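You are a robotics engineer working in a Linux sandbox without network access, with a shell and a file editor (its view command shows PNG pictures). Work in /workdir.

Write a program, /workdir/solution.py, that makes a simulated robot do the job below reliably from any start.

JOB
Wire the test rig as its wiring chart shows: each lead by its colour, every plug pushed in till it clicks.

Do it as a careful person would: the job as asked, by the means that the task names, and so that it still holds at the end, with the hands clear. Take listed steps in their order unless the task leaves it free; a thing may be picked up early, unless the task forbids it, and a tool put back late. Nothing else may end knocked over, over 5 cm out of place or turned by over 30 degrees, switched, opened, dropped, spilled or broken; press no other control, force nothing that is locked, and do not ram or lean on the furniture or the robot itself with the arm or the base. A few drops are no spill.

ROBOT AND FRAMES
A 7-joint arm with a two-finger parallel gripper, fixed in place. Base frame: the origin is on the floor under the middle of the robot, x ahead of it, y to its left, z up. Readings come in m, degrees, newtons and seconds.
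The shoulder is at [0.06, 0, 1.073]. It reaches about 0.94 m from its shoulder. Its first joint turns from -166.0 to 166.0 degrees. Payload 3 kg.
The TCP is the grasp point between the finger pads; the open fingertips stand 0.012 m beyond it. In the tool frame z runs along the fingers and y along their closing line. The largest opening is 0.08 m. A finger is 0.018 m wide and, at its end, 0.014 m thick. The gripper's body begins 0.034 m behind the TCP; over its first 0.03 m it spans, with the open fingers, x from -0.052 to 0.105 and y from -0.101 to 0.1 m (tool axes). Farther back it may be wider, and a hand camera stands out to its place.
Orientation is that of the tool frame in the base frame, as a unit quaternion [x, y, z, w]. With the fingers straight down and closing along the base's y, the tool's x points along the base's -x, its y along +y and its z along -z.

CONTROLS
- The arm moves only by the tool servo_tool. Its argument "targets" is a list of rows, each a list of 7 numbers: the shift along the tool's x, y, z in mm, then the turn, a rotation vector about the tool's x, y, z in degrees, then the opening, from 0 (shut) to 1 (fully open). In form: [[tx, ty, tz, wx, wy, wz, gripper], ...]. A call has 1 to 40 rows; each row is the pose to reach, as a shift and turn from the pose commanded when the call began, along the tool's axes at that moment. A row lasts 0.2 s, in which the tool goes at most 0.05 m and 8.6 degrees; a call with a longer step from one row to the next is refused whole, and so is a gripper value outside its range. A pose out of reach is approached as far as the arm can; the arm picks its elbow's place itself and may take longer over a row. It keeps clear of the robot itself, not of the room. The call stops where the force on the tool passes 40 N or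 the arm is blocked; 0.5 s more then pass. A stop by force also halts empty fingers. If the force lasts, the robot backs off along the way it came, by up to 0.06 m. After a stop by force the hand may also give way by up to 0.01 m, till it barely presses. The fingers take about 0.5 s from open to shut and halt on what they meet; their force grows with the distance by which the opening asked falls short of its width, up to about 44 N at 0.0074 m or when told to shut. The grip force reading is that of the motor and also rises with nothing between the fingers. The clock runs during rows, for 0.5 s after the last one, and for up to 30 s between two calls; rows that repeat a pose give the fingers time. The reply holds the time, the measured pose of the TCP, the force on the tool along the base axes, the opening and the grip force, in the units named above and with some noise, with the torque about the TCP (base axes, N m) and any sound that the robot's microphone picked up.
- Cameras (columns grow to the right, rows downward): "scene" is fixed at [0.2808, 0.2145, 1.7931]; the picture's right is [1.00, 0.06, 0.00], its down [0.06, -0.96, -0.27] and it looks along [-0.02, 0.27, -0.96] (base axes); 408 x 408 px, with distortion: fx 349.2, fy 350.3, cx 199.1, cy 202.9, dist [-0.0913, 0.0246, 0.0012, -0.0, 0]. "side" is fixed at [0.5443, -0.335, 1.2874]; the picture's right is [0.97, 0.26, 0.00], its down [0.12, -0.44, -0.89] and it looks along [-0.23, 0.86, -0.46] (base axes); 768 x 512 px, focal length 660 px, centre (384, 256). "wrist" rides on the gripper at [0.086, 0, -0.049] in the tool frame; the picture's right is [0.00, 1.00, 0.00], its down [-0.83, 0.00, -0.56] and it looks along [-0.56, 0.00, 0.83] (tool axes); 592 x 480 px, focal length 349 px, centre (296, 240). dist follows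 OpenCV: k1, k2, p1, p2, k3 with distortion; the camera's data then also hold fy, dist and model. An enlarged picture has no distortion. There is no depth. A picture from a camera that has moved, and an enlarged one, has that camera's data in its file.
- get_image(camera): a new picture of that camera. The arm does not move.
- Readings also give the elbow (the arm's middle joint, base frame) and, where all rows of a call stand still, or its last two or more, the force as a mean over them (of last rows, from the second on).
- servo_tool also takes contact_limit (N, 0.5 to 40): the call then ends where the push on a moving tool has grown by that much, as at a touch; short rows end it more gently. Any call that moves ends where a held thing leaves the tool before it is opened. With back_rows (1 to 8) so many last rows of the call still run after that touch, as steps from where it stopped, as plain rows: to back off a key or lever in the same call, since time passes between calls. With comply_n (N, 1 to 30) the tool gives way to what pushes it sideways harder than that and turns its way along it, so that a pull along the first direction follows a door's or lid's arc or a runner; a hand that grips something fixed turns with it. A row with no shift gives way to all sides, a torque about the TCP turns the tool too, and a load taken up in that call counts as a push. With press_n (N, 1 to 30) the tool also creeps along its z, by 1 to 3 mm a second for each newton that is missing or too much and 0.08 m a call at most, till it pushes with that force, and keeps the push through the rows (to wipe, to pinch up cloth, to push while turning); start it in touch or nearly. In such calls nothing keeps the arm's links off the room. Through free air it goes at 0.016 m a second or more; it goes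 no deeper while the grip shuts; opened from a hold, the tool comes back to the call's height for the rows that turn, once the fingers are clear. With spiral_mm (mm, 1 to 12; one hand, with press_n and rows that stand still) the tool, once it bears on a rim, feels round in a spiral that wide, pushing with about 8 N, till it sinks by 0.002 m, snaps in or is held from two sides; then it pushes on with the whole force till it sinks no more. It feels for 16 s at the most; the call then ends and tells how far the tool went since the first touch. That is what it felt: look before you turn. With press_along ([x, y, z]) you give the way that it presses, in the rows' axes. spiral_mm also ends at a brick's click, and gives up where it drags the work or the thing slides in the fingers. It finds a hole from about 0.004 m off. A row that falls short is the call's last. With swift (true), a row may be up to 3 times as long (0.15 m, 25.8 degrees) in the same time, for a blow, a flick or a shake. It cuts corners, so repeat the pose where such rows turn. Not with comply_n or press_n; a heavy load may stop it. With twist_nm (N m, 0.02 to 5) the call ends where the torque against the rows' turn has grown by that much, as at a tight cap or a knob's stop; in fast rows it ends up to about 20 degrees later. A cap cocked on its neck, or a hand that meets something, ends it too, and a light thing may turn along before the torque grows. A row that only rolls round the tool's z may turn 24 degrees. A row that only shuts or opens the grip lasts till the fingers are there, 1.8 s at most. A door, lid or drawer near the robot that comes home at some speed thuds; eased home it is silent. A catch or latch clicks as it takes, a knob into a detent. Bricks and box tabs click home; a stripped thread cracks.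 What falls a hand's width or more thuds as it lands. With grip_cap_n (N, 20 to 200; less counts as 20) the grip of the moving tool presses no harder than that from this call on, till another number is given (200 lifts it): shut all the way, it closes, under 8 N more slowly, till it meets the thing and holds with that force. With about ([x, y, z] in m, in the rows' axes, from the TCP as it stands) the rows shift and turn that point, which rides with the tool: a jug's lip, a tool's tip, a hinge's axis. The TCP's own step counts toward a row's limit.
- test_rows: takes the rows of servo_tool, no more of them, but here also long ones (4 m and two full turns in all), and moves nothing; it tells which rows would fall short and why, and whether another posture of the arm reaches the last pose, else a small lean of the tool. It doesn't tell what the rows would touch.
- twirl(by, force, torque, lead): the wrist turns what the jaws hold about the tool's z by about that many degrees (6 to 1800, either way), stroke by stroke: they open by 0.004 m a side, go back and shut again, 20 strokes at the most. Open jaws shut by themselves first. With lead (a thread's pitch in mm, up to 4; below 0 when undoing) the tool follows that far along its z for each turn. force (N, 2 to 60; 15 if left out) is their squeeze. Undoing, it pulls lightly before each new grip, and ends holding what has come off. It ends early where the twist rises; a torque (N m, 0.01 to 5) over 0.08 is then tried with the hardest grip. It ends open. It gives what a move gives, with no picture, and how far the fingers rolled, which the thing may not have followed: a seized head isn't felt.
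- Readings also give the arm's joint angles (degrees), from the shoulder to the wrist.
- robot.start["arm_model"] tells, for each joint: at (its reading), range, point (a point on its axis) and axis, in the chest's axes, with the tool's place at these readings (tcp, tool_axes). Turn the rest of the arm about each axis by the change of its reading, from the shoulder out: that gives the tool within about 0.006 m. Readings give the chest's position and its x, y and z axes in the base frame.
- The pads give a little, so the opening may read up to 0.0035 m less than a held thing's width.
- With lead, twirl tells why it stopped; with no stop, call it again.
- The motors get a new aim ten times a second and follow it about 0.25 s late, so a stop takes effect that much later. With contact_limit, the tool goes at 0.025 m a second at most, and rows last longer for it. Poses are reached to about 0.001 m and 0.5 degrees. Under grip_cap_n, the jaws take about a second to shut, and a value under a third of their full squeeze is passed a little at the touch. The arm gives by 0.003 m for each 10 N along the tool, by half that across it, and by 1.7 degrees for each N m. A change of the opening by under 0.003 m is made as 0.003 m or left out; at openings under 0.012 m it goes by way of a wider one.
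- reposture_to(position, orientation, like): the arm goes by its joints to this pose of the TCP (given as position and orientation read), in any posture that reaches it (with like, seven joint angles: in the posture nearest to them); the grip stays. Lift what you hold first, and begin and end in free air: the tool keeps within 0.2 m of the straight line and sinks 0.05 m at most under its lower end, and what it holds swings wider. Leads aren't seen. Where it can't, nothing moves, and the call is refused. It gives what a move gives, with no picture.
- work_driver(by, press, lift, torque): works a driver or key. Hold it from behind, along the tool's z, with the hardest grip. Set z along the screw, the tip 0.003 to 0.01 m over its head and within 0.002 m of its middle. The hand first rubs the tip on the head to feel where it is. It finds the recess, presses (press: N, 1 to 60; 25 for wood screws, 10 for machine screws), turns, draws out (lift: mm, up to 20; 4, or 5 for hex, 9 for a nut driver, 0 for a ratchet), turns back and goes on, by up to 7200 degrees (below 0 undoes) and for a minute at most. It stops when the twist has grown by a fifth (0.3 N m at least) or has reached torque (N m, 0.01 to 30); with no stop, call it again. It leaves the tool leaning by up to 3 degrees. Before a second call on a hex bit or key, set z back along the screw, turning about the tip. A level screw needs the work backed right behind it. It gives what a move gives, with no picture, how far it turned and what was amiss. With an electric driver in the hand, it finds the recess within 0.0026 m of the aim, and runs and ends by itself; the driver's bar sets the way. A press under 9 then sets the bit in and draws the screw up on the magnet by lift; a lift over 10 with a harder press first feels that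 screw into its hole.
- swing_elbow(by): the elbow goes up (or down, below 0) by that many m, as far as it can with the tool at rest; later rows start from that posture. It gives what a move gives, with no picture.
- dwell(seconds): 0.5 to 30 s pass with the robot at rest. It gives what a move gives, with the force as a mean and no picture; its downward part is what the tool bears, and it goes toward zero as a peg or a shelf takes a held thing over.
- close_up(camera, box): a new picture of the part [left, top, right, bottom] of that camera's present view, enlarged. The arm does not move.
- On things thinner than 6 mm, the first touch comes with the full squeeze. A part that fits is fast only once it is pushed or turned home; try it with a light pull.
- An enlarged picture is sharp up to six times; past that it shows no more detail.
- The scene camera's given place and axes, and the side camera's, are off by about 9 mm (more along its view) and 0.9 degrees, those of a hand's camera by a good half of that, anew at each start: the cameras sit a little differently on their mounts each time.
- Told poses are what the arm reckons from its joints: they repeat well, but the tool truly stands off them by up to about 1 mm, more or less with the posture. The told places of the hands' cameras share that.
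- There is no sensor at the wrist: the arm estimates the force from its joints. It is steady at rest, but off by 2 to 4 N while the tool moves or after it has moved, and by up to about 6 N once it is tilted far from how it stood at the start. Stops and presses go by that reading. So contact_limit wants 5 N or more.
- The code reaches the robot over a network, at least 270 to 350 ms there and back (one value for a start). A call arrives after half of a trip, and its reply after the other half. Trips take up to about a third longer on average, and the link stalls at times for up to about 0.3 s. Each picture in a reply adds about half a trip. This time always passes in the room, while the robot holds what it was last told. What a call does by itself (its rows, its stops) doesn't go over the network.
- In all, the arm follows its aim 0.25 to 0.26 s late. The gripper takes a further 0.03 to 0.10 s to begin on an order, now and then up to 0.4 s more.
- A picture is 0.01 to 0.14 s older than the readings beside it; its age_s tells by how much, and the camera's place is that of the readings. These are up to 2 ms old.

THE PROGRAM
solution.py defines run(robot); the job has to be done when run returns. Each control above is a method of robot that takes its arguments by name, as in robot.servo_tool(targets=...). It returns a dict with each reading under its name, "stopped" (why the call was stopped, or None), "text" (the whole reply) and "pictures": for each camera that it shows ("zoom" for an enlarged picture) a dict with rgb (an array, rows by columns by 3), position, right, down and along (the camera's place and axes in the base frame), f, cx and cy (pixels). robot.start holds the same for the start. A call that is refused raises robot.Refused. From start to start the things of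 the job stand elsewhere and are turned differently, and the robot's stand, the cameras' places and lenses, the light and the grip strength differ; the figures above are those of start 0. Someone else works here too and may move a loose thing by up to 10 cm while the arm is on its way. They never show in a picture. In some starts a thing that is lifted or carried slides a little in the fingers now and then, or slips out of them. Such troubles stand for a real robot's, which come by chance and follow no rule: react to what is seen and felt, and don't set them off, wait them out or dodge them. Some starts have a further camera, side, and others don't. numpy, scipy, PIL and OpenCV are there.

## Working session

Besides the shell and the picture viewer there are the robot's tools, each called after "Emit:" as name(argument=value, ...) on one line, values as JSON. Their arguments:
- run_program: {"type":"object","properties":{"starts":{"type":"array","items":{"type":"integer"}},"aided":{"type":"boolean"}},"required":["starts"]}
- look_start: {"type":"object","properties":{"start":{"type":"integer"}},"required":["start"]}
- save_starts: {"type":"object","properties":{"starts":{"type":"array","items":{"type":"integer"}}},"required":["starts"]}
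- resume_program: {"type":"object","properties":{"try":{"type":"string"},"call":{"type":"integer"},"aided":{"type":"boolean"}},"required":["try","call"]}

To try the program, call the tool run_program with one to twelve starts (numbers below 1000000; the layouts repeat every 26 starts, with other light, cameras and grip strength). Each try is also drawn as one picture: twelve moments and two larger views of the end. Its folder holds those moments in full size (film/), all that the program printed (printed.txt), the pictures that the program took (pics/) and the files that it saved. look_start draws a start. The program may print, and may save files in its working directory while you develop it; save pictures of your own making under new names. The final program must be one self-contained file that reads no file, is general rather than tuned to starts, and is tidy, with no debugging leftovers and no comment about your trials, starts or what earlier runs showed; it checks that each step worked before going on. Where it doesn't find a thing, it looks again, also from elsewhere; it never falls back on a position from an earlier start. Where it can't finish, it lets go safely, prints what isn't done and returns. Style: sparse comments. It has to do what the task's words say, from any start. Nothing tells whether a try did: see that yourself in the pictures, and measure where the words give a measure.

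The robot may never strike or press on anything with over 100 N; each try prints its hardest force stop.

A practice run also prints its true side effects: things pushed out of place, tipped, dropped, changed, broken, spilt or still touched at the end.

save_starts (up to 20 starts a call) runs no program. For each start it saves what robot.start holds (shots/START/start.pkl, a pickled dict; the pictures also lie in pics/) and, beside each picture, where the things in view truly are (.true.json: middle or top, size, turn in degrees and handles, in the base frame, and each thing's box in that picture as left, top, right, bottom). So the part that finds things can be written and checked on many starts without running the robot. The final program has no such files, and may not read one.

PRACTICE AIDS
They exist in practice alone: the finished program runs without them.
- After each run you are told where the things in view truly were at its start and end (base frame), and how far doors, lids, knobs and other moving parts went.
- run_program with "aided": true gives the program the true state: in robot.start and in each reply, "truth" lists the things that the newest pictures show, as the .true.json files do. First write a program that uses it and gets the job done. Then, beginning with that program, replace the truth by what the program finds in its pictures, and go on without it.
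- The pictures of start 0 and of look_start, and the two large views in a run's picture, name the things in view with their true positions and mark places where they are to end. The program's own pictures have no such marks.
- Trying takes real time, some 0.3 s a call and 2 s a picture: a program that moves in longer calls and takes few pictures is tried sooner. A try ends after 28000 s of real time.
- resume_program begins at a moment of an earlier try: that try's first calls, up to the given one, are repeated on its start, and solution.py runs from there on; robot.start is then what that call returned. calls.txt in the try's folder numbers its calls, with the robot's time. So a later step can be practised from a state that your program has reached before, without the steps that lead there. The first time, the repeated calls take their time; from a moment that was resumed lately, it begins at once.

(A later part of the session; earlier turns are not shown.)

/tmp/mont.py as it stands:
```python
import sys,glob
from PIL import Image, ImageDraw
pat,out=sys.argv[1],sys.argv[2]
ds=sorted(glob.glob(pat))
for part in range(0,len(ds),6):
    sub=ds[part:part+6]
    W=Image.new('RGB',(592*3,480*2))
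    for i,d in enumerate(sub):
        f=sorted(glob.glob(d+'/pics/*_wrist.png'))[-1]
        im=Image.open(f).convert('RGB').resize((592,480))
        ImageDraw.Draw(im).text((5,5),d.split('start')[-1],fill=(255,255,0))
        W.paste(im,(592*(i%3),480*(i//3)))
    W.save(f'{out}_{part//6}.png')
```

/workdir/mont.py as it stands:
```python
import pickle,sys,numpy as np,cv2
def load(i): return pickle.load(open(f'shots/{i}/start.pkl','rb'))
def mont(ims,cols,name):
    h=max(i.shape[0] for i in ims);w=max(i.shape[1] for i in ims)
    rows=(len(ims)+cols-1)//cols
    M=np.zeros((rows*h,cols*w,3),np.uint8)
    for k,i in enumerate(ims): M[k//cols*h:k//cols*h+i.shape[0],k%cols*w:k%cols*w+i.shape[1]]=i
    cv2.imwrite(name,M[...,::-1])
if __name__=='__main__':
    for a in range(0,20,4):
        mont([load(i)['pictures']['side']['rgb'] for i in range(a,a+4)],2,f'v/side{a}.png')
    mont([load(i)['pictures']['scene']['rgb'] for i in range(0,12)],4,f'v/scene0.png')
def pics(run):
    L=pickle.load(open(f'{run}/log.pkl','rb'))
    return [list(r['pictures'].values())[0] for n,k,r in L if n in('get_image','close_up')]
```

View /tmp/end36_0.png

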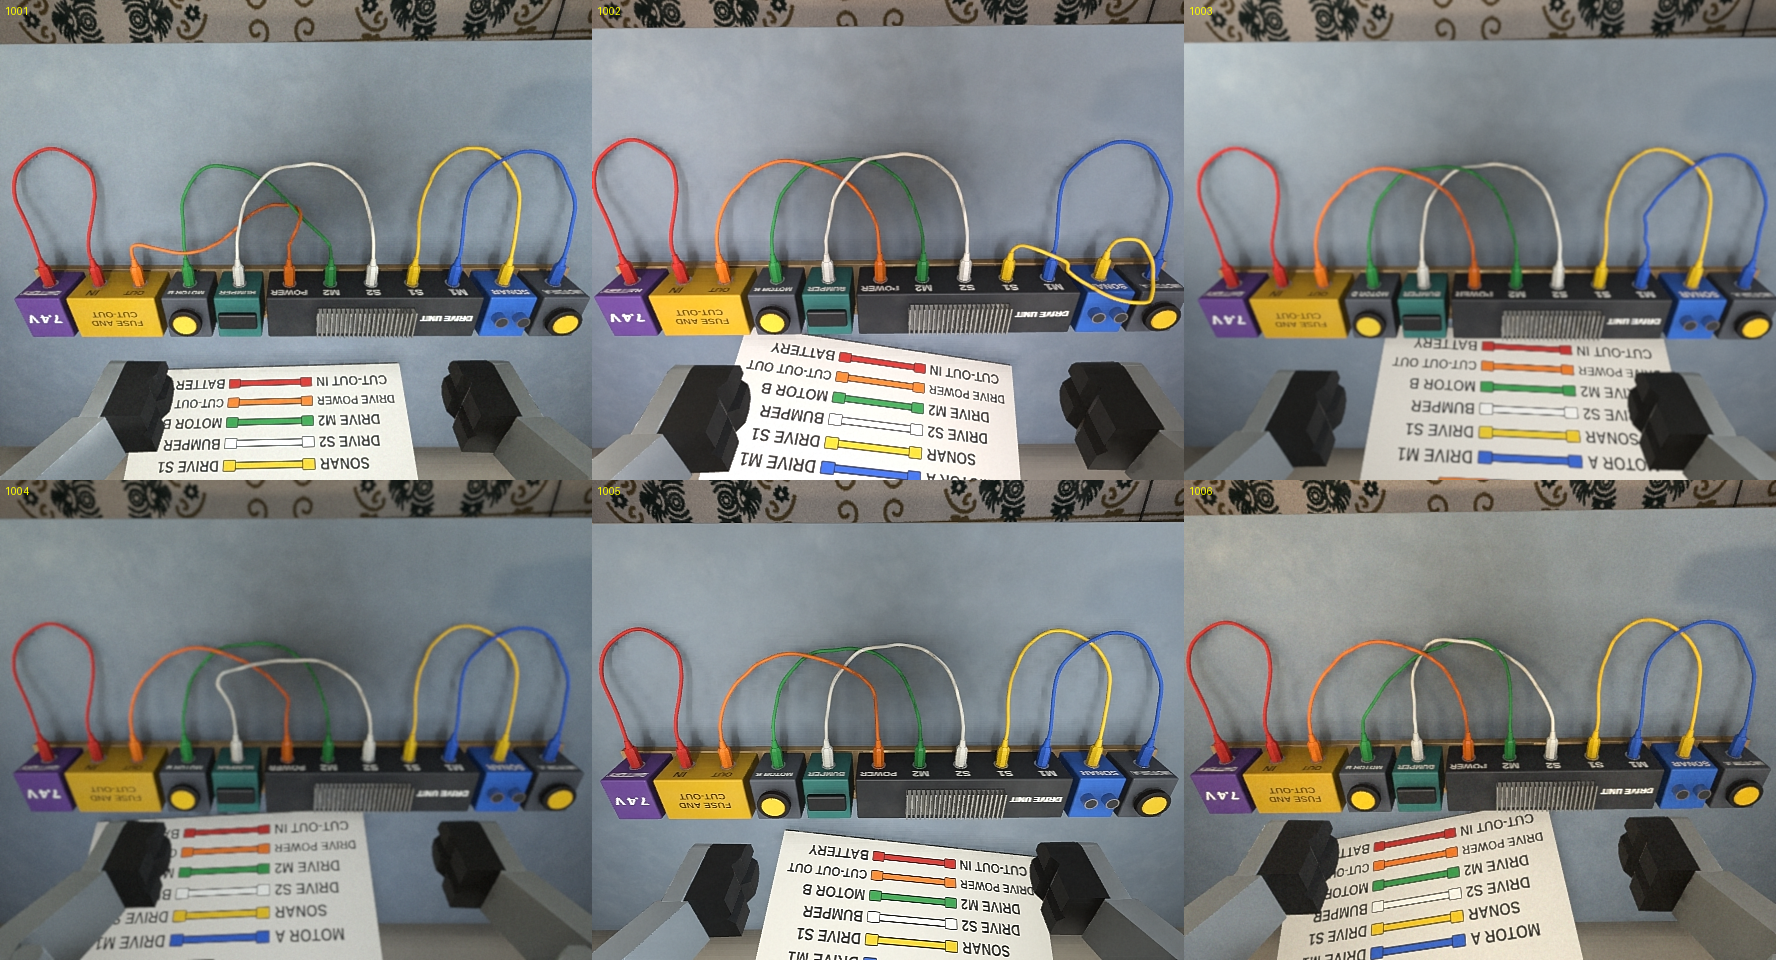

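View /tmp/end36_1.png

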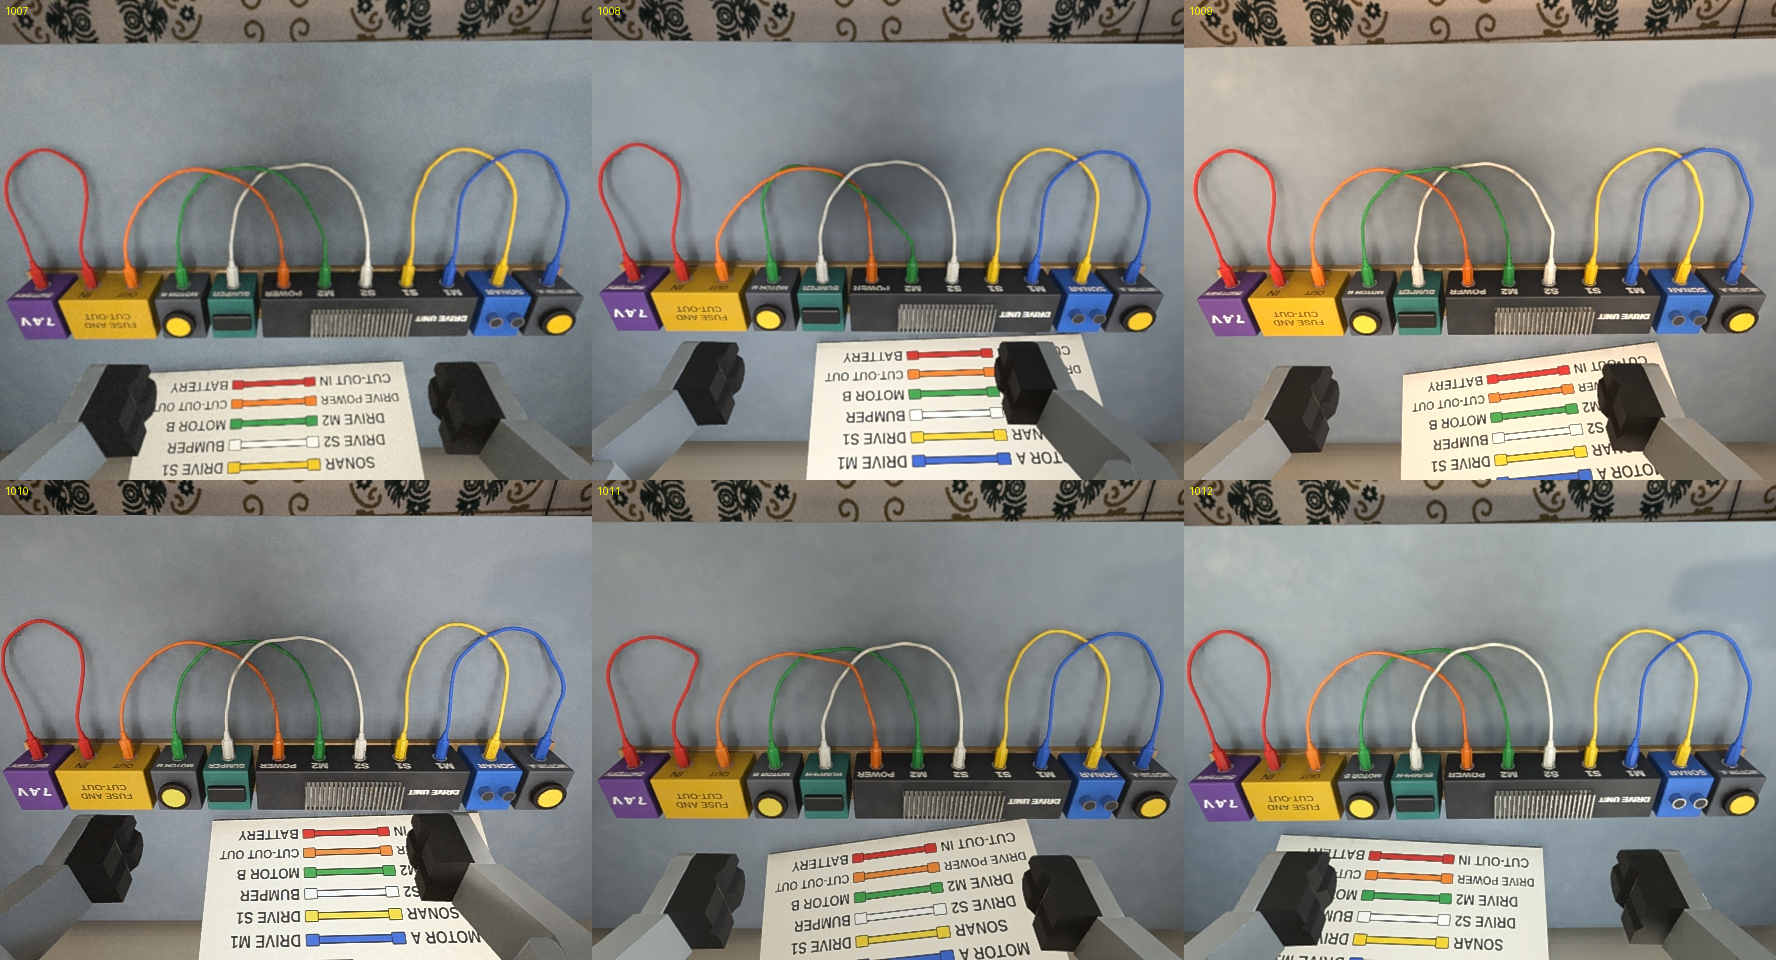

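Emit:
run_program(starts=[1013,1014,1015,1016,1017,1018,1019,1020,1021,1022,1023,1024])

```text
start 1013: the program ran to its end; ended at 1210 s after 531 calls; force stops 0; side effects: none; picture: runs/037_start1013/film.png
truly, at the start (base frame, m): blue lead middle [0.479, 0.586, 0.743]; blue plug middle [0.577, 0.565, 0.746], turned -117.0 degrees; blue plug middle [0.554, 0.518, 0.746], turned -117.0 degrees; yellow lead middle [0.401, 0.395, 0.743]; yellow plug middle [0.502, 0.418, 0.746], turned -92.0 degrees; yellow plug middle [0.5, 0.366, 0.746], turned -92.0 degrees; white lead middle [0.435, 0.289, 0.743]; white plug middle [0.537, 0.301, 0.746], turned -98.0 degrees; white plug middle [0.53, 0.25, 0.746], turned -98.0 degrees; green lead middle [0.43, 0.138, 0.743]; green plug middle [0.52, 0.182, 0.746], turned -79.0 degrees; green plug middle [0.53, 0.131, 0.746], turned -79.0 degrees; orange lead middle [0.485, 0.047, 0.743]; orange plug middle [0.576, 0.09, 0.746], turned -80.0 degrees; orange plug middle [0.585, 0.038, 0.746], turned -80.0 degrees; red lead middle [0.474, -0.062, 0.743]
truly, at the end (base frame, m): blue lead middle [0.538, 0.49, 0.761]; blue plug middle [0.631, 0.554, 0.782], turned -90.0 degrees; blue plug middle [0.631, 0.426, 0.782], turned -90.0 degrees; yellow lead middle [0.537, 0.425, 0.763]; yellow plug middle [0.633, 0.49, 0.782], turned -90.0 degrees; yellow plug middle [0.633, 0.374, 0.782], turned -90.0 degrees; white lead middle [0.541, 0.242, 0.762]; white plug middle [0.633, 0.322, 0.782], turned -90.0 degrees; white plug middle [0.633, 0.154, 0.782], turned -90.0 degrees; green lead middle [0.543, 0.179, 0.76]; green plug middle [0.631, 0.27, 0.782], turned -90.0 degrees; green plug middle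 [0.631, 0.09, 0.782], turned -90.0 degrees; orange lead middle [0.548, 0.13, 0.767]; orange plug middle [0.631, 0.218, 0.782], turned -90.0 degrees; orange plug middle [0.631, 0.026, 0.782], turned -90.0 degrees; red lead middle [0.536, -0.058, 0.762]

start 1014: the program ran to its end; ended at 1157 s after 518 calls; force stops 0; side effects: none; picture: runs/037_start1014/film.png
truly, at the start (base frame, m): blue lead middle [0.12, 0.631, 0.743]; blue plug middle [0.121, 0.732, 0.746], turned -16.0 degrees; blue plug middle [0.172, 0.718, 0.746], turned -16.0 degrees; yellow lead middle [0.228, 0.485, 0.743]; yellow plug middle [0.224, 0.577, 0.746], turned -17.0 degrees; yellow plug middle [0.286, 0.583, 0.746], turned -23.0 degrees; white lead middle [0.244, 0.477, 0.745]; white plug middle [0.316, 0.548, 0.747], turned -61.0 degrees; white plug middle [0.34, 0.512, 0.746], turned -56.0 degrees; green lead middle [0.335, 0.389, 0.743]; green plug middle [0.407, 0.46, 0.746], turned -59.0 degrees; green plug middle [0.433, 0.415, 0.746], turned -62.0 degrees; orange lead middle [0.422, 0.343, 0.743]; orange plug middle [0.506, 0.402, 0.746], turned -70.0 degrees; orange plug middle [0.522, 0.353, 0.746], turned -70.0 degrees; red lead middle [0.52, 0.241, 0.743]
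truly, at the end (base frame, m): blue lead middle [0.175, 0.656, 0.761]; blue plug middle [0.196, 0.767, 0.782], turned -45.0 degrees; blue plug middle [0.286, 0.677, 0.782], turned -45.0 degrees; yellow lead middle [0.215, 0.615, 0.763]; yellow plug middle [0.242, 0.723, 0.782], turned -45.0 degrees; yellow plug middle [0.325, 0.641, 0.782], turned -45.0 degrees; white lead middle [0.357, 0.479, 0.765]; white plug middle [0.361, 0.605, 0.782], turned -45.0 degrees; white plug middle [0.48, 0.486, 0.782], turned -45.0 degrees; green lead middle [0.392, 0.452, 0.763]; green plug middle [0.396, 0.566, 0.782], turned -45.0 degrees; green plug middle [0.524, 0.439, 0.782], turned -46.0 degrees; orange lead middle [0.44, 0.4, 0.764]; orange plug middle [0.433, 0.529, 0.782], turned -45.0 degrees; orange plug middle [0.569, 0.394, 0.782], turned -45.0 degrees; red lead middle [0.561, 0.268, 0.762]

start 1015: the program ran to its end; ended at 1149 s after 513 calls; force stops 0; side effects: none; picture: runs/037_start1015/film.png
truly, at the start (base frame, m): blue lead middle [0.058, 0.701, 0.743]; blue plug middle [0.137, 0.764, 0.746], turned -66.0 degrees; blue plug middle [0.158, 0.716, 0.746], turned -66.0 degrees; yellow lead middle [0.186, 0.515, 0.744]; yellow plug middle [0.23, 0.609, 0.746], turned -38.0 degrees; yellow plug middle [0.269, 0.575, 0.746], turned -40.0 degrees; white lead middle [0.235, 0.453, 0.744]; white plug middle [0.308, 0.522, 0.747], turned -61.0 degrees; white plug middle [0.337, 0.479, 0.746], turned -62.0 degrees; green lead middle [0.343, 0.369, 0.743]; green plug middle [0.38, 0.462, 0.746], turned -37.0 degrees; green plug middle [0.422, 0.431, 0.746], turned -37.0 degrees; orange lead middle [0.457, 0.276, 0.743]; orange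 plug middle [0.498, 0.368, 0.746], turned -39.0 degrees; orange plug middle [0.539, 0.335, 0.746], turned -39.0 degrees; red lead middle [0.532, 0.172, 0.743]
truly, at the end (base frame, m): blue lead middle [0.175, 0.655, 0.765]; blue plug middle [0.196, 0.767, 0.782], turned -45.0 degrees; blue plug middle [0.286, 0.677, 0.782], turned -45.0 degrees; yellow lead middle [0.238, 0.601, 0.766]; yellow plug middle [0.243, 0.723, 0.782], turned -45.0 degrees; yellow plug middle [0.325, 0.641, 0.782], turned -45.0 degrees; white lead middle [0.348, 0.501, 0.767]; white plug middle [0.361, 0.605, 0.782], turned -45.0 degrees; white plug middle [0.48, 0.486, 0.782], turned -45.0 degrees; green lead middle [0.399, 0.441, 0.76]; green plug middle [0.397, 0.566, 0.782], turned -45.0 degrees; green plug middle [0.524, 0.439, 0.782], turned -45.0 degrees; orange lead middle [0.44, 0.401, 0.763]; orange plug middle [0.433, 0.529, 0.782], turned -45.0 degrees; orange plug middle [0.569, 0.394, 0.782], turned -45.0 degrees; red lead middle [0.562, 0.267, 0.762]

start 1016: the program ran to its end; ended at 1212 s after 528 calls; force stops 0; side effects: none; picture: runs/037_start1016/film.png
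truly, at the start (base frame, m): blue lead middle [0.028, 0.596, 0.742]; blue plug middle [0.047, 0.695, 0.746], turned -26.0 degrees; blue plug middle [0.094, 0.672, 0.746], turned -26.0 degrees; yellow lead middle [0.138, 0.565, 0.743]; yellow plug middle [0.193, 0.652, 0.746], turned -47.0 degrees; yellow plug middle [0.229, 0.614, 0.746], turned -47.0 degrees; white lead middle [0.192, 0.478, 0.743]; white plug middle [0.26, 0.556, 0.746], turned -56.0 degrees; white plug middle [0.289, 0.513, 0.746], turned -56.0 degrees; green lead middle [0.3, 0.465, 0.743]; green plug middle [0.367, 0.546, 0.746], turned -62.0 degrees; green plug middle [0.391, 0.5, 0.746], turned -62.0 degrees; orange lead middle [0.416, 0.352, 0.743]; orange plug middle [0.432, 0.452, 0.746], turned -24.0 degrees; orange plug middle [0.48, 0.43, 0.746], turned -24.0 degrees; red lead middle [0.43, 0.193, 0.742]
truly, at the end (base frame, m): blue lead middle [0.136, 0.694, 0.763]; blue plug middle [0.16, 0.802, 0.782], turned -45.0 degrees; blue plug middle [0.251, 0.712, 0.782], turned -45.0 degrees; yellow lead middle [0.18, 0.65, 0.761]; yellow plug middle [0.207, 0.759, 0.782], turned -45.0 degrees; yellow plug middle [0.289, 0.677, 0.782], turned -45.0 degrees; white lead middle [0.32, 0.516, 0.763]; white plug middle [0.326, 0.64, 0.782], turned -45.0 degrees; white plug middle [0.445, 0.521, 0.782], turned -45.0 degrees; green lead middle [0.366, 0.473, 0.761]; green plug middle [0.361, 0.602, 0.782], turned -45.0 degrees; green plug middle [0.488, 0.474, 0.782], turned -45.0 degrees; orange lead middle [0.405, 0.436, 0.763]; orange plug middle [0.398, 0.565, 0.782], turned -45.0 degrees; orange plug middle [0.534, 0.429, 0.782], turned -45.0 degrees; red lead middle [0.526, 0.303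, 0.762]

start 1017: the program ran to its end; ended at 1142 s after 500 calls; force stops 0; side effects: none; picture: runs/037_start1017/film.png
truly, at the start (base frame, m): blue lead middle [0.045, 0.622, 0.743]; blue plug middle [0.103, 0.707, 0.746], turned -45.0 degrees; blue plug middle [0.127, 0.671, 0.746], turned -43.0 degrees; yellow lead middle [0.154, 0.607, 0.743]; yellow plug middle [0.214, 0.69, 0.746], turned -52.0 degrees; yellow plug middle [0.248, 0.651, 0.746], turned -49.0 degrees; white lead middle [0.235, 0.434, 0.743]; white plug middle [0.312, 0.502, 0.746], turned -63.0 degrees; white plug middle [0.336, 0.456, 0.746], turned -63.0 degrees; green lead middle [0.388, 0.372, 0.743]; green plug middle [0.433, 0.461, 0.746], turned -42.0 degrees; green plug middle [0.472, 0.427, 0.746], turned -42.0 degrees; orange lead middle [0.471, 0.27, 0.743]; orange plug middle [0.482, 0.37, 0.746], turned -21.0 degrees; orange plug middle [0.53, 0.351, 0.746], turned -21.0 degrees; red lead middle [0.478, 0.143, 0.742]
truly, at the end (base frame, m): blue lead middle [0.175, 0.655, 0.763]; blue plug middle [0.196, 0.767, 0.782], turned -45.0 degrees; blue plug middle [0.286, 0.677, 0.782], turned -45.0 degrees; yellow lead middle [0.215, 0.615, 0.762]; yellow plug middle [0.243, 0.723, 0.782], turned -45.0 degrees; yellow plug middle [0.325, 0.641, 0.782], turned -45.0 degrees; white lead middle [0.356, 0.48, 0.762]; white plug middle [0.361, 0.605, 0.782], turned -45.0 degrees; white plug middle [0.48, 0.486, 0.782], turned -45.0 degrees; green lead middle [0.413, 0.432, 0.762]; green plug middle [0.397, 0.566, 0.782], turned -45.0 degrees; green plug middle [0.524, 0.439, 0.782], turned -45.0 degrees; orange lead middle [0.435, 0.408, 0.763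]; orange plug middle [0.433, 0.529, 0.782], turned -45.0 degrees; orange plug middle [0.569, 0.394, 0.782], turned -45.0 degrees; red lead middle [0.561, 0.268, 0.762]

start 1018: the program ran to its end; ended at 1138 s after 493 calls; force stops 1, the hardest at 40 N; side effects: none; picture: runs/037_start1018/film.png
truly, at the start (base frame, m): blue lead middle [0.634, 0.139, 0.737]; blue plug middle [0.702, 0.065, 0.747], turned -152.0 degrees; blue plug middle [0.657, 0.041, 0.747], turned -152.0 degrees; yellow lead middle [0.681, -0.013, 0.743]; yellow plug middle [0.77, -0.074, 0.746], turned -162.0 degrees; yellow plug middle [0.72, -0.089, 0.746], turned -162.0 degrees; white lead middle [0.501, -0.178, 0.745]; white plug middle [0.603, -0.178, 0.747], turned -102.0 degrees; white plug middle [0.591, -0.231, 0.747], turned -105.0 degrees; green lead middle [0.507, -0.184, 0.744]; green plug middle [0.543, -0.285, 0.746], turned -174.0 degrees; green plug middle [0.481, -0.278, 0.747], turned -178.0 degrees; orange lead middle [0.387, -0.297, 0.743]; orange plug middle [0.455, -0.372, 0.746], turned -153.0 degrees; orange plug middle [0.408, -0.396, 0.746], turned -153.0 degrees; red lead middle [0.221, -0.365, 0.743]
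truly, at the end (base frame, m): blue lead middle [0.726, -0.033, 0.764]; blue plug middle [0.838, -0.054, 0.782], turned -135.0 degrees; blue plug middle [0.747, -0.145, 0.782], turned -135.0 degrees; yellow lead middle [0.671, -0.098, 0.762]; yellow plug middle [0.794, -0.101, 0.782], turned -135.0 degrees; yellow plug middle [0.712, -0.183, 0.782], turned -135.0 degrees; white lead middle [0.548, -0.22, 0.761]; white plug middle [0.675, -0.22, 0.782], turned -135.0 degrees; white plug middle [0.556, -0.339, 0.782], turned -135.0 degrees; green lead middle [0.51, -0.257, 0.762]; green plug middle [0.637, -0.255, 0.782], turned -135.0 degrees; green plug middle [0.51, -0.382, 0.782], turned -135.0 degrees; orange lead middle [0.472, -0.298, 0.763]; orange plug middle [0.6, -0.292, 0.782], turned -135.0 degrees; orange plug middle [0.464, -0.428, 0.782], turned -135.0 degrees; red lead middle [0.338, -0.42, 0.762]

start 1019: the program ran to its end; ended at 1151 s after 495 calls; force stops 0; side effects: none; picture: runs/037_start1019/film.png
truly, at the start (base frame, m): blue lead middle [0.06, 0.567, 0.742]; blue plug middle [0.105, 0.658, 0.746], turned -41.0 degrees; blue plug middle [0.144, 0.624, 0.746], turned -41.0 degrees; yellow lead middle [0.184, 0.518, 0.743]; yellow plug middle [0.212, 0.616, 0.746], turned -29.0 degrees; yellow plug middle [0.257, 0.591, 0.746], turned -32.0 degrees; white lead middle [0.278, 0.481, 0.743]; white plug middle [0.359, 0.544, 0.746], turned -67.0 degrees; white plug middle [0.379, 0.496, 0.746], turned -67.0 degrees; green lead middle [0.39, 0.339, 0.743]; green plug middle [0.421, 0.435, 0.746], turned -33.0 degrees; green plug middle [0.465, 0.407, 0.746], turned -33.0 degrees; orange lead middle [0.453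, 0.218, 0.744]; orange plug middle [0.453, 0.319, 0.746], turned -14.0 degrees; orange plug middle [0.503, 0.306, 0.747], turned -15.0 degrees; red lead middle [0.517, 0.247, 0.743]
truly, at the end (base frame, m): blue lead middle [0.174, 0.656, 0.763]; blue plug middle [0.196, 0.767, 0.782], turned -45.0 degrees; blue plug middle [0.286, 0.677, 0.782], turned -46.0 degrees; yellow lead middle [0.216, 0.614, 0.761]; yellow plug middle [0.243, 0.723, 0.782], turned -45.0 degrees; yellow plug middle [0.325, 0.641, 0.782], turned -45.0 degrees; white lead middle [0.356, 0.481, 0.76]; white plug middle [0.361, 0.604, 0.782], turned -45.0 degrees; white plug middle [0.48, 0.486, 0.782], turned -45.0 degrees; green lead middle [0.4, 0.439, 0.763]; green plug middle [0.397, 0.566, 0.782], turned -45.0 degrees; green plug middle [0.524, 0.439, 0.782], turned -45.0 degrees; orange lead middle [0.44, 0.4, 0.765]; orange plug middle [0.433, 0.529, 0.782], turned -45.0 degrees; orange plug middle [0.569, 0.394, 0.782], turned -45.0 degrees; red lead middle [0.56, 0.268, 0.774]

start 1020: the program ran to its end; ended at 1235 s after 552 calls; force stops 0; side effects: none; picture: runs/037_start1020/film.png
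truly, at the start (base frame, m): blue lead middle [0.754, 0.059, 0.743]; blue plug middle [0.818, -0.019, 0.746], turned -156.0 degrees; blue plug middle [0.771, -0.04, 0.746], turned -156.0 degrees; yellow lead middle [0.649, 0.019, 0.743]; yellow plug middle [0.711, -0.063, 0.746], turned -158.0 degrees; yellow plug middle [0.663, -0.083, 0.746], turned -158.0 degrees; white lead middle [0.558, -0.111, 0.743]; white plug middle [0.649, -0.159, 0.746], turned -133.0 degrees; white plug middle [0.614, -0.197, 0.746], turned -133.0 degrees; green lead middle [0.473, -0.168, 0.743]; green plug middle [0.518, -0.258, 0.746], turned -168.0 degrees; green plug middle [0.467, -0.269, 0.746], turned -168.0 degrees; orange lead middle [0.307, -0.305, 0.744]; orange plug middle [0.408, -0.324, 0.746], turned -111.0 degrees; orange plug middle [0.39, -0.343, 0.747], turned -98.0 degrees; red lead middle [0.264, -0.381, 0.744]
truly, at the end (base frame, m): blue lead middle [0.724, -0.037, 0.764]; blue plug middle [0.838, -0.054, 0.782], turned -135.0 degrees; blue plug middle [0.747, -0.145, 0.782], turned -135.0 degrees; yellow lead middle [0.685, -0.074, 0.762]; yellow plug middle [0.794, -0.101, 0.782], turned -135.0 degrees; yellow plug middle [0.712, -0.183, 0.782], turned -135.0 degrees; white lead middle [0.551, -0.219, 0.765]; white plug middle [0.675, -0.22, 0.782], turned -135.0 degrees; white plug middle [0.556, -0.339, 0.782], turned -135.0 degrees; green lead middle [0.511, -0.257, 0.761]; green plug middle [0.637, -0.255, 0.782], turned -135.0 degrees; green plug middle [0.51, -0.382, 0.782], turned -135.0 degrees; orange lead middle [0.463, -0.311, 0.767]; orange plug middle [0.6, -0.292, 0.782], turned -135.0 degrees; orange plug middle [0.464, -0.428, 0.782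], turned -135.0 degrees; red lead middle [0.365, -0.406, 0.763]

start 1021: the program ran to its end; ended at 1203 s after 513 calls; force stops 0; side effects: none; picture: runs/037_start1021/film.png
truly, at the start (base frame, m): blue lead middle [-0.007, 0.751, 0.743]; blue plug middle [0.085, 0.793, 0.746], turned -81.0 degrees; blue plug middle [0.093, 0.741, 0.746], turned -81.0 degrees; yellow lead middle [0.117, 0.552, 0.744]; yellow plug middle [0.182, 0.628, 0.746], turned -56.0 degrees; yellow plug middle [0.218, 0.586, 0.747], turned -59.0 degrees; white lead middle [0.216, 0.555, 0.743]; white plug middle [0.277, 0.637, 0.746], turned -51.0 degrees; white plug middle [0.309, 0.597, 0.746], turned -51.0 degrees; green lead middle [0.308, 0.43, 0.743]; green plug middle [0.332, 0.527, 0.746], turned -29.0 degrees; green plug middle [0.377, 0.502, 0.746], turned -29.0 degrees; orange lead middle [0.349, 0.308, 0.743]; orange plug middle [0.393, 0.399, 0.746], turned -40.0 degrees; orange plug middle [0.432, 0.365, 0.746], turned -40.0 degrees; red lead middle [0.404, 0.183, 0.741]
truly, at the end (base frame, m): blue lead middle [0.139, 0.691, 0.763]; blue plug middle [0.16, 0.802, 0.782], turned -45.0 degrees; blue plug middle [0.251, 0.712, 0.782], turned -46.0 degrees; yellow lead middle [0.179, 0.654, 0.762]; yellow plug middle [0.207, 0.759, 0.782], turned -46.0 degrees; yellow plug middle [0.289, 0.677, 0.782], turned -45.0 degrees; white lead middle [0.32, 0.516, 0.762]; white plug middle [0.326, 0.64, 0.782], turned -45.0 degrees; white plug middle [0.445, 0.521, 0.782], turned -45.0 degrees; green lead middle [0.363, 0.476, 0.76]; green plug middle [0.361, 0.602, 0.782], turned -45.0 degrees; green plug middle [0.488, 0.474, 0.782],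 turned -45.0 degrees; orange lead middle [0.405, 0.436, 0.763]; orange plug middle [0.398, 0.565, 0.782], turned -45.0 degrees; orange plug middle [0.534, 0.429, 0.782], turned -45.0 degrees; red lead middle [0.526, 0.303, 0.762]

start 1022: the program ran to its end; ended at 1171 s after 509 calls; force stops 0; side effects: none; picture: runs/037_start1022/film.png
truly, at the start (base frame, m): blue lead middle [0.553, 0.418, 0.743]; blue plug middle [0.651, 0.441, 0.746], turned -92.0 degrees; blue plug middle [0.649, 0.389, 0.746], turned -92.0 degrees; yellow lead middle [0.506, 0.262, 0.743]; yellow plug middle [0.592, 0.318, 0.746], turned -72.0 degrees; yellow plug middle [0.608, 0.269, 0.746], turned -71.0 degrees; white lead middle [0.491, 0.154, 0.744]; white plug middle [0.593, 0.184, 0.746], turned -87.0 degrees; white plug middle [0.589, 0.127, 0.747], turned -92.0 degrees; green lead middle [0.545, 0.086, 0.743]; green plug middle [0.646, 0.077, 0.746], turned -111.0 degrees; green plug middle [0.628, 0.027, 0.746], turned -111.0 degrees; orange lead middle [0.545, -0.009, 0.743]; orange plug middle [0.644, -0.027, 0.746], turned -115.0 degrees; orange plug middle [0.622, -0.074, 0.746], turned -115.0 degrees; red lead middle [0.424, -0.171, 0.741]
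truly, at the end (base frame, m): blue lead middle [0.588, 0.391, 0.761]; blue plug middle [0.681, 0.454, 0.782], turned -91.0 degrees; blue plug middle [0.681, 0.326, 0.782], turned -91.0 degrees; yellow lead middle [0.588, 0.331, 0.764]; yellow plug middle [0.683, 0.39, 0.782], turned -90.0 degrees; yellow plug middle [0.683, 0.274, 0.782], turned -90.0 degrees; white lead middle [0.592, 0.142, 0.761]; white plug middle [0.683, 0.222, 0.782], turned -90.0 degrees; white plug middle [0.683, 0.054, 0.782], turned -90.0 degrees; green lead middle [0.597, 0.064, 0.761]; green plug middle [0.681, 0.17, 0.782], turned -90.0 degrees; green plug middle [0.681, -0.01, 0.782], turned -90.0 degrees; orange lead middle [0.596, 0.03, 0.762]; orange plug middle [0.681, 0.118, 0.781], turned -90.0 degrees; orange plug middle [0.681, -0.074, 0.782], turned -90.0 degrees; red lead middle [0.586, -0.158, 0.762]

start 1023: the program ran to its end; ended at 1309 s after 559 calls; force stops 0; side effects: none; picture: runs/037_start1023/film.png
truly, at the start (base frame, m): blue lead middle [0.434, 0.543, 0.743]; blue plug middle [0.534, 0.531, 0.746], turned -112.0 degrees; blue plug middle [0.515, 0.483, 0.746], turned -112.0 degrees; yellow lead middle [0.439, 0.428, 0.743]; yellow plug middle [0.541, 0.407, 0.746], turned -117.0 degrees; yellow plug middle [0.511, 0.349, 0.747], turned -125.0 degrees; white lead middle [0.492, 0.332, 0.743]; white plug middle [0.594, 0.351, 0.746], turned -95.0 degrees; white plug middle [0.59, 0.299, 0.746], turned -94.0 degrees; green lead middle [0.436, 0.187, 0.743]; green plug middle [0.536, 0.181, 0.746], turned -109.0 degrees; green plug middle [0.519, 0.131, 0.746], turned -109.0 degrees; orange lead middle [0.443, 0.029, 0.743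]; orange plug middle [0.538, 0.064, 0.746], turned -85.0 degrees; orange plug middle [0.543, 0.012, 0.746], turned -85.0 degrees; red lead middle [0.425, -0.13, 0.743]
truly, at the end (base frame, m): blue lead middle [0.538, 0.49, 0.761]; blue plug middle [0.631, 0.554, 0.782], turned -90.0 degrees; blue plug middle [0.631, 0.426, 0.782], turned -90.0 degrees; yellow lead middle [0.538, 0.436, 0.763]; yellow plug middle [0.633, 0.49, 0.782], turned -90.0 degrees; yellow plug middle [0.633, 0.374, 0.782], turned -90.0 degrees; white lead middle [0.542, 0.237, 0.765]; white plug middle [0.633, 0.322, 0.782], turned -90.0 degrees; white plug middle [0.633, 0.154, 0.782], turned -90.0 degrees; green lead middle [0.543, 0.179, 0.761]; green plug middle [0.631, 0.27, 0.782], turned -89.0 degrees; green plug middle [0.631, 0.09, 0.782], turned -90.0 degrees; orange lead middle [0.545, 0.122, 0.764]; orange plug middle [0.631, 0.218, 0.782], turned -90.0 degrees; orange plug middle [0.631, 0.026, 0.782], turned -90.0 degrees; red lead middle [0.536, -0.058, 0.762]

start 1024: the program ran to its end; ended at 1224 s after 549 calls; force stops 0; side effects: none; picture: runs/037_start1024/film.png
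truly, at the start (base frame, m): blue lead middle [0.575, 0.483, 0.743]; blue plug middle [0.672, 0.512, 0.746], turned -88.0 degrees; blue plug middle [0.674, 0.46, 0.746], turned -88.0 degrees; yellow lead middle [0.544, 0.399, 0.743]; yellow plug middle [0.652, 0.411, 0.746], turned -93.0 degrees; yellow plug middle [0.634, 0.373, 0.746], turned -90.0 degrees; white lead middle [0.584, 0.304, 0.743]; white plug middle [0.688, 0.309, 0.746], turned -100.0 degrees; white plug middle [0.675, 0.259, 0.746], turned -102.0 degrees; green lead middle [0.535, 0.136, 0.743]; green plug middle [0.628, 0.175, 0.746], turned -82.0 degrees; green plug middle [0.635, 0.123, 0.746], turned -82.0 degrees; orange lead middle [0.566, -0.014, 0.744]; orange plug middle [0.665, 0.034, 0.746], turned -73.0 degrees; orange plug middle [0.657, -0.023, 0.747], turned -76.0 degrees; red lead middle [0.58, -0.094, 0.744]
truly, at the end (base frame, m): blue lead middle [0.638, 0.441, 0.762]; blue plug middle [0.731, 0.504, 0.782], turned -91.0 degrees; blue plug middle [0.731, 0.376, 0.782], turned -91.0 degrees; yellow lead middle [0.636, 0.379, 0.762]; yellow plug middle [0.733, 0.44, 0.782], turned -90.0 degrees; yellow plug middle [0.733, 0.324, 0.782], turned -90.0 degrees; white lead middle [0.646, 0.208, 0.768]; white plug middle [0.733, 0.272, 0.782], turned -90.0 degrees; white plug middle [0.733, 0.104, 0.782], turned -90.0 degrees; green lead middle [0.644, 0.13, 0.76]; green plug middle [0.731, 0.22, 0.782], turned -90.0 degrees; green plug middle [0.731, 0.04, 0.782], turned -90.0 degrees; orange lead middle [0.649, 0.059, 0.764]; orange plug middle [0.731, 0.168, 0.782], turned -90.0 degrees; orange plug middle [0.731, -0.024, 0.782], turned -90.0 degrees; red lead middle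 [0.644, -0.079, 0.768]
```

```bash
cd /workdir && python3 /tmp/mont.py 'runs/037_start*' /tmp/end37; wc -c runs/037_start*/printed.txt; head -5 runs/037_start1018/calls.txt; grep -n -i -E "forc|stop|block" runs/037_start1018/calls.txt | head -30
```

```text
0 runs/037_start1013/printed.txt
0 runs/037_start1014/printed.txt
0 runs/037_start1015/printed.txt
0 runs/037_start1016/printed.txt
0 runs/037_start1017/printed.txt
0 runs/037_start1018/printed.txt
0 runs/037_start1019/printed.txt
0 runs/037_start1020/printed.txt
0 runs/037_start1021/printed.txt
0 runs/037_start1022/printed.txt
0 runs/037_start1023/printed.txt
0 runs/037_start1024/printed.txt
0 total
1 2.4 s servo_tool
2 2.7 s get_image
3 4.6 s servo_tool
4 5.0 s get_image
5 7.7 s servo_tool
```

View /tmp/end37_0.png

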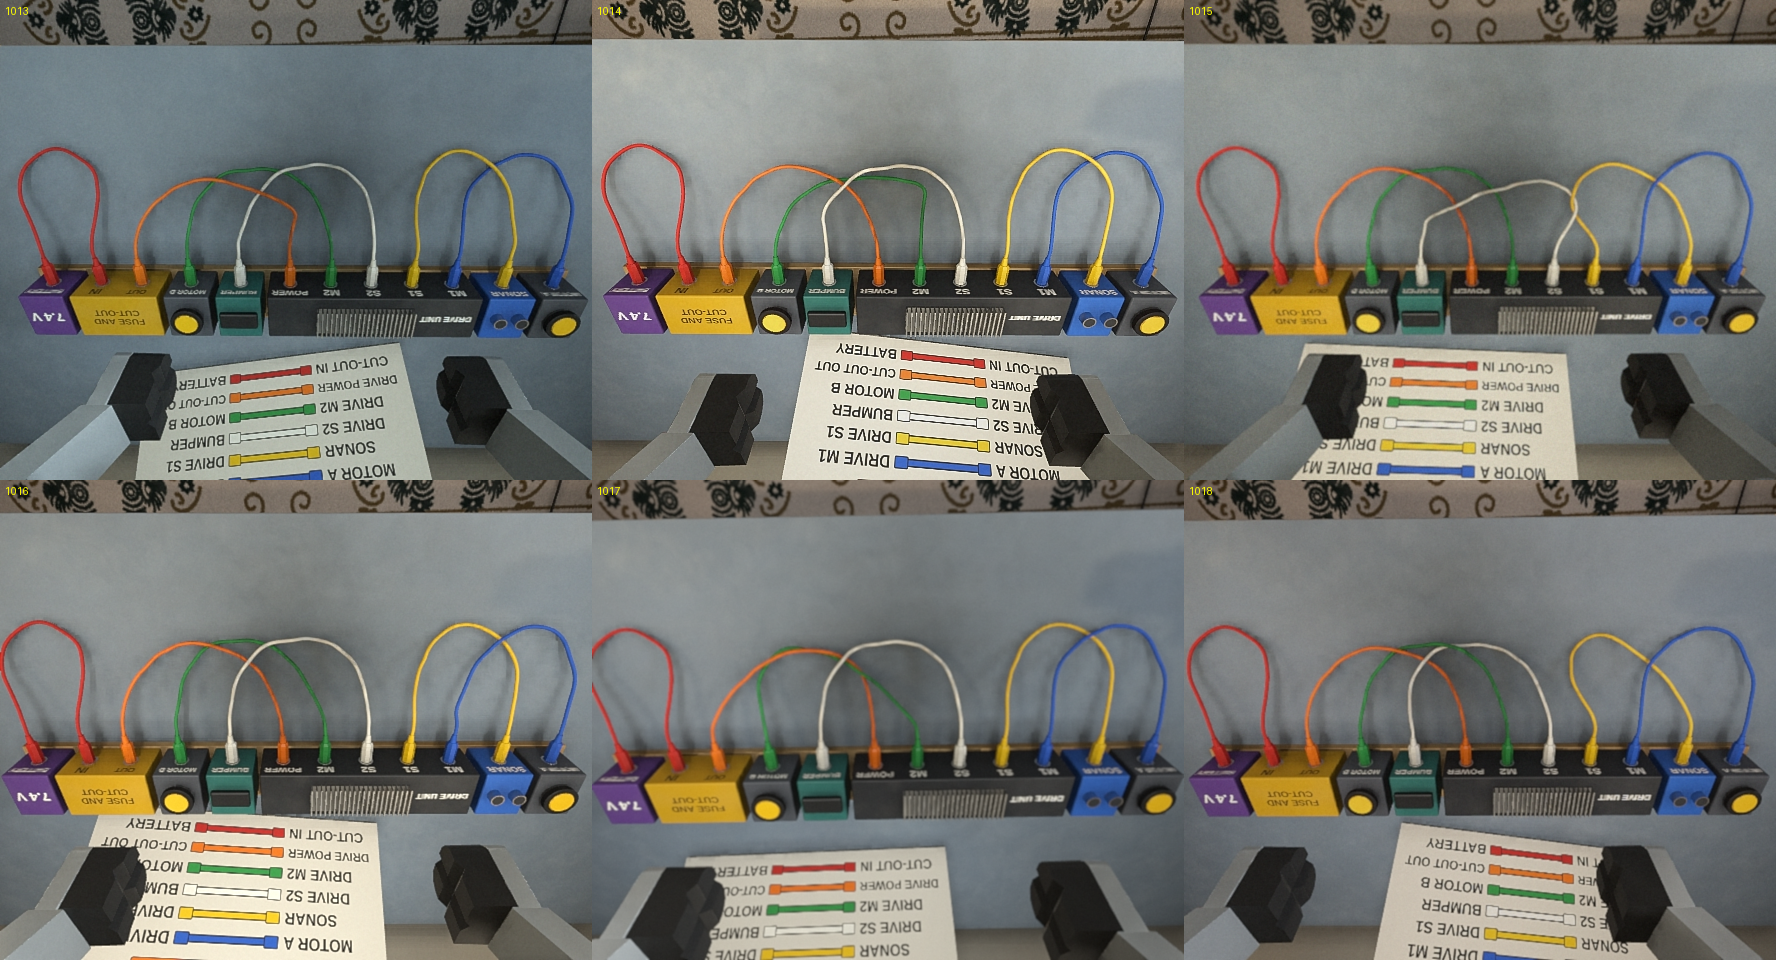

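View /tmp/end37_1.png

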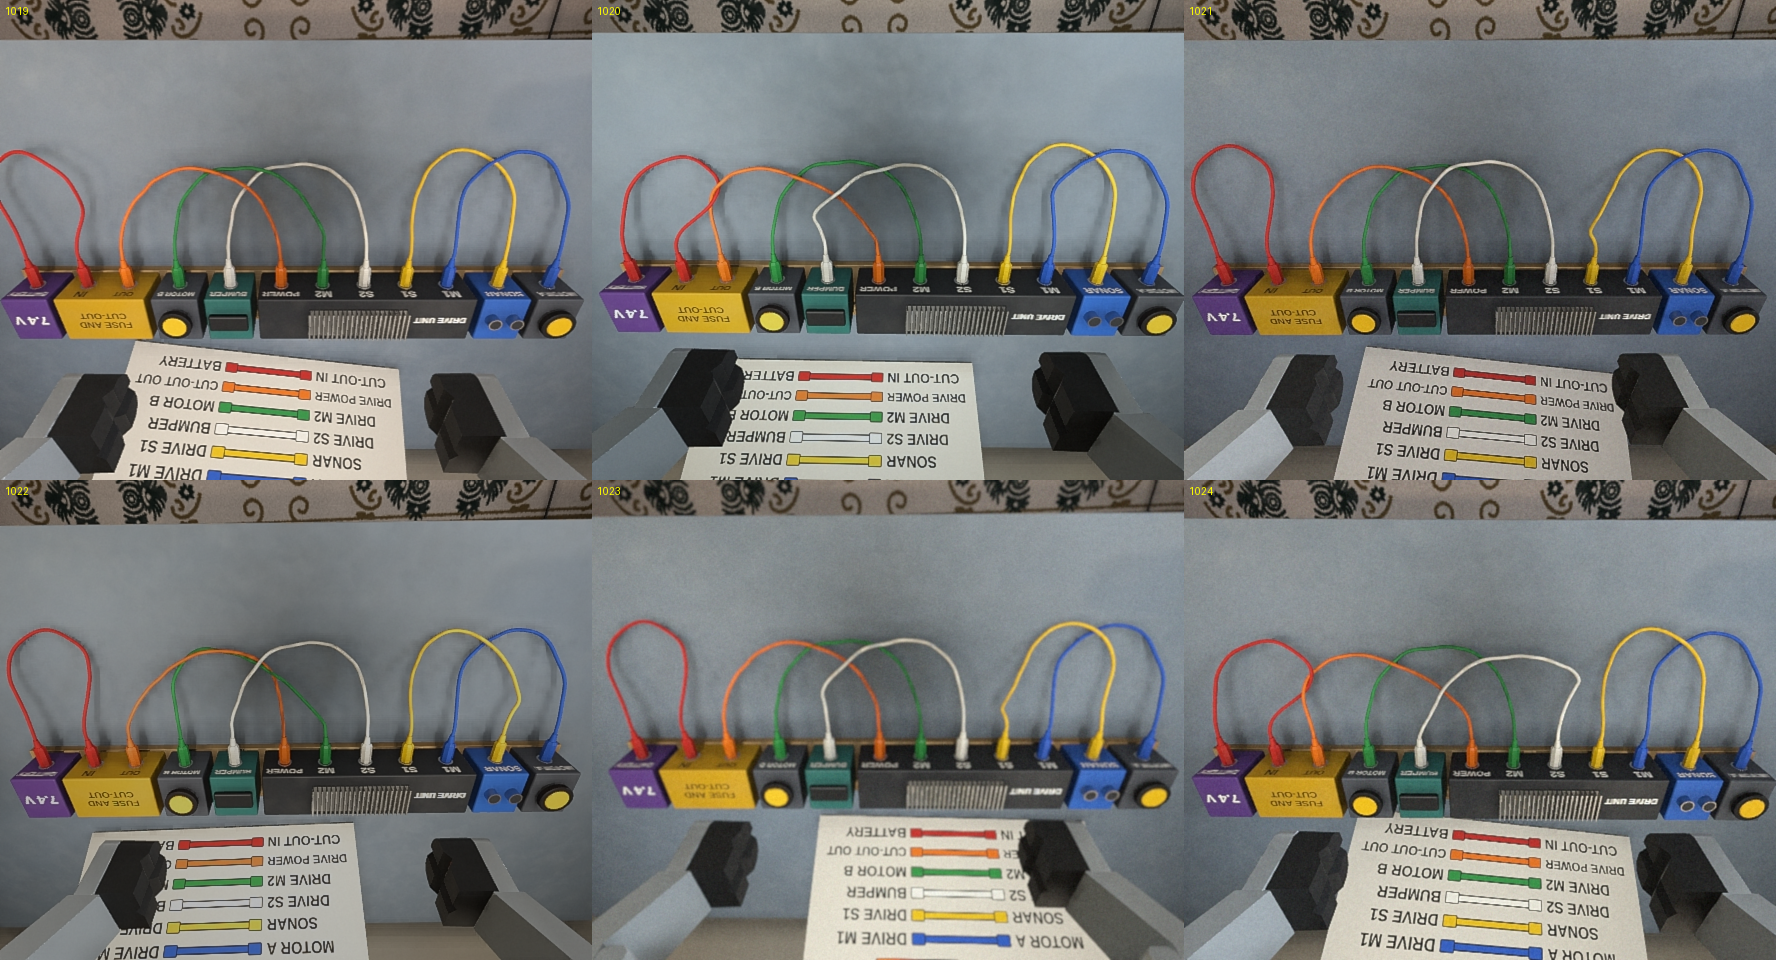

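```bash
cd /workdir && cp solution.py solution_final_keep.txt && cat build.sh && ls && ./build.sh dev && md5sum solution.py && wc -l solution.py
```

```text
#!/bin/sh
cd /workdir
if [ "$1" = final ]; then cat src/*.py > solution.py; else cat src/*.py dev_tail.py > solution.py; fi
python3 -c "import solution" && (python3 -m pyflakes solution.py 2>/dev/null; wc -l solution.py)
ba0.py
ba1.py
ba2.py
base.py
build.sh
dev_tail.py
ed.py
ends.py
held.py
lib.py
mont.py
pics
resume.py
runs
shots
show.py
solution.py
solution_final_keep.txt
src
src_bak1
src_bak2
src_bak3
src_bak4
start0
t10.py
t11.py
t12.py
t13.py
t14.py
t15.py
t16.py
t17.py
t18.py
t19.py
t2.py
t20.py
t21.py
t22.py
t23.py
t24.py
t25.py
t26.py
t27.py
t28.py
t29.py
t3.py
t30.py
t4.py
t5.py
t6.py
t7.py
t8.py
t9.py
t_plug.py
t_rig.py
t_rig2.py
tr.sh
trace.txt
v
x_cal.py
x_creep.py
x_drop.py
x_hook.py
x_seat.py
x_stall.py
y0.pkl
y1.pkl
1575 solution.py
308fa919ce50789e4704b85794fc887d  solution.py
1575 solution.py
```

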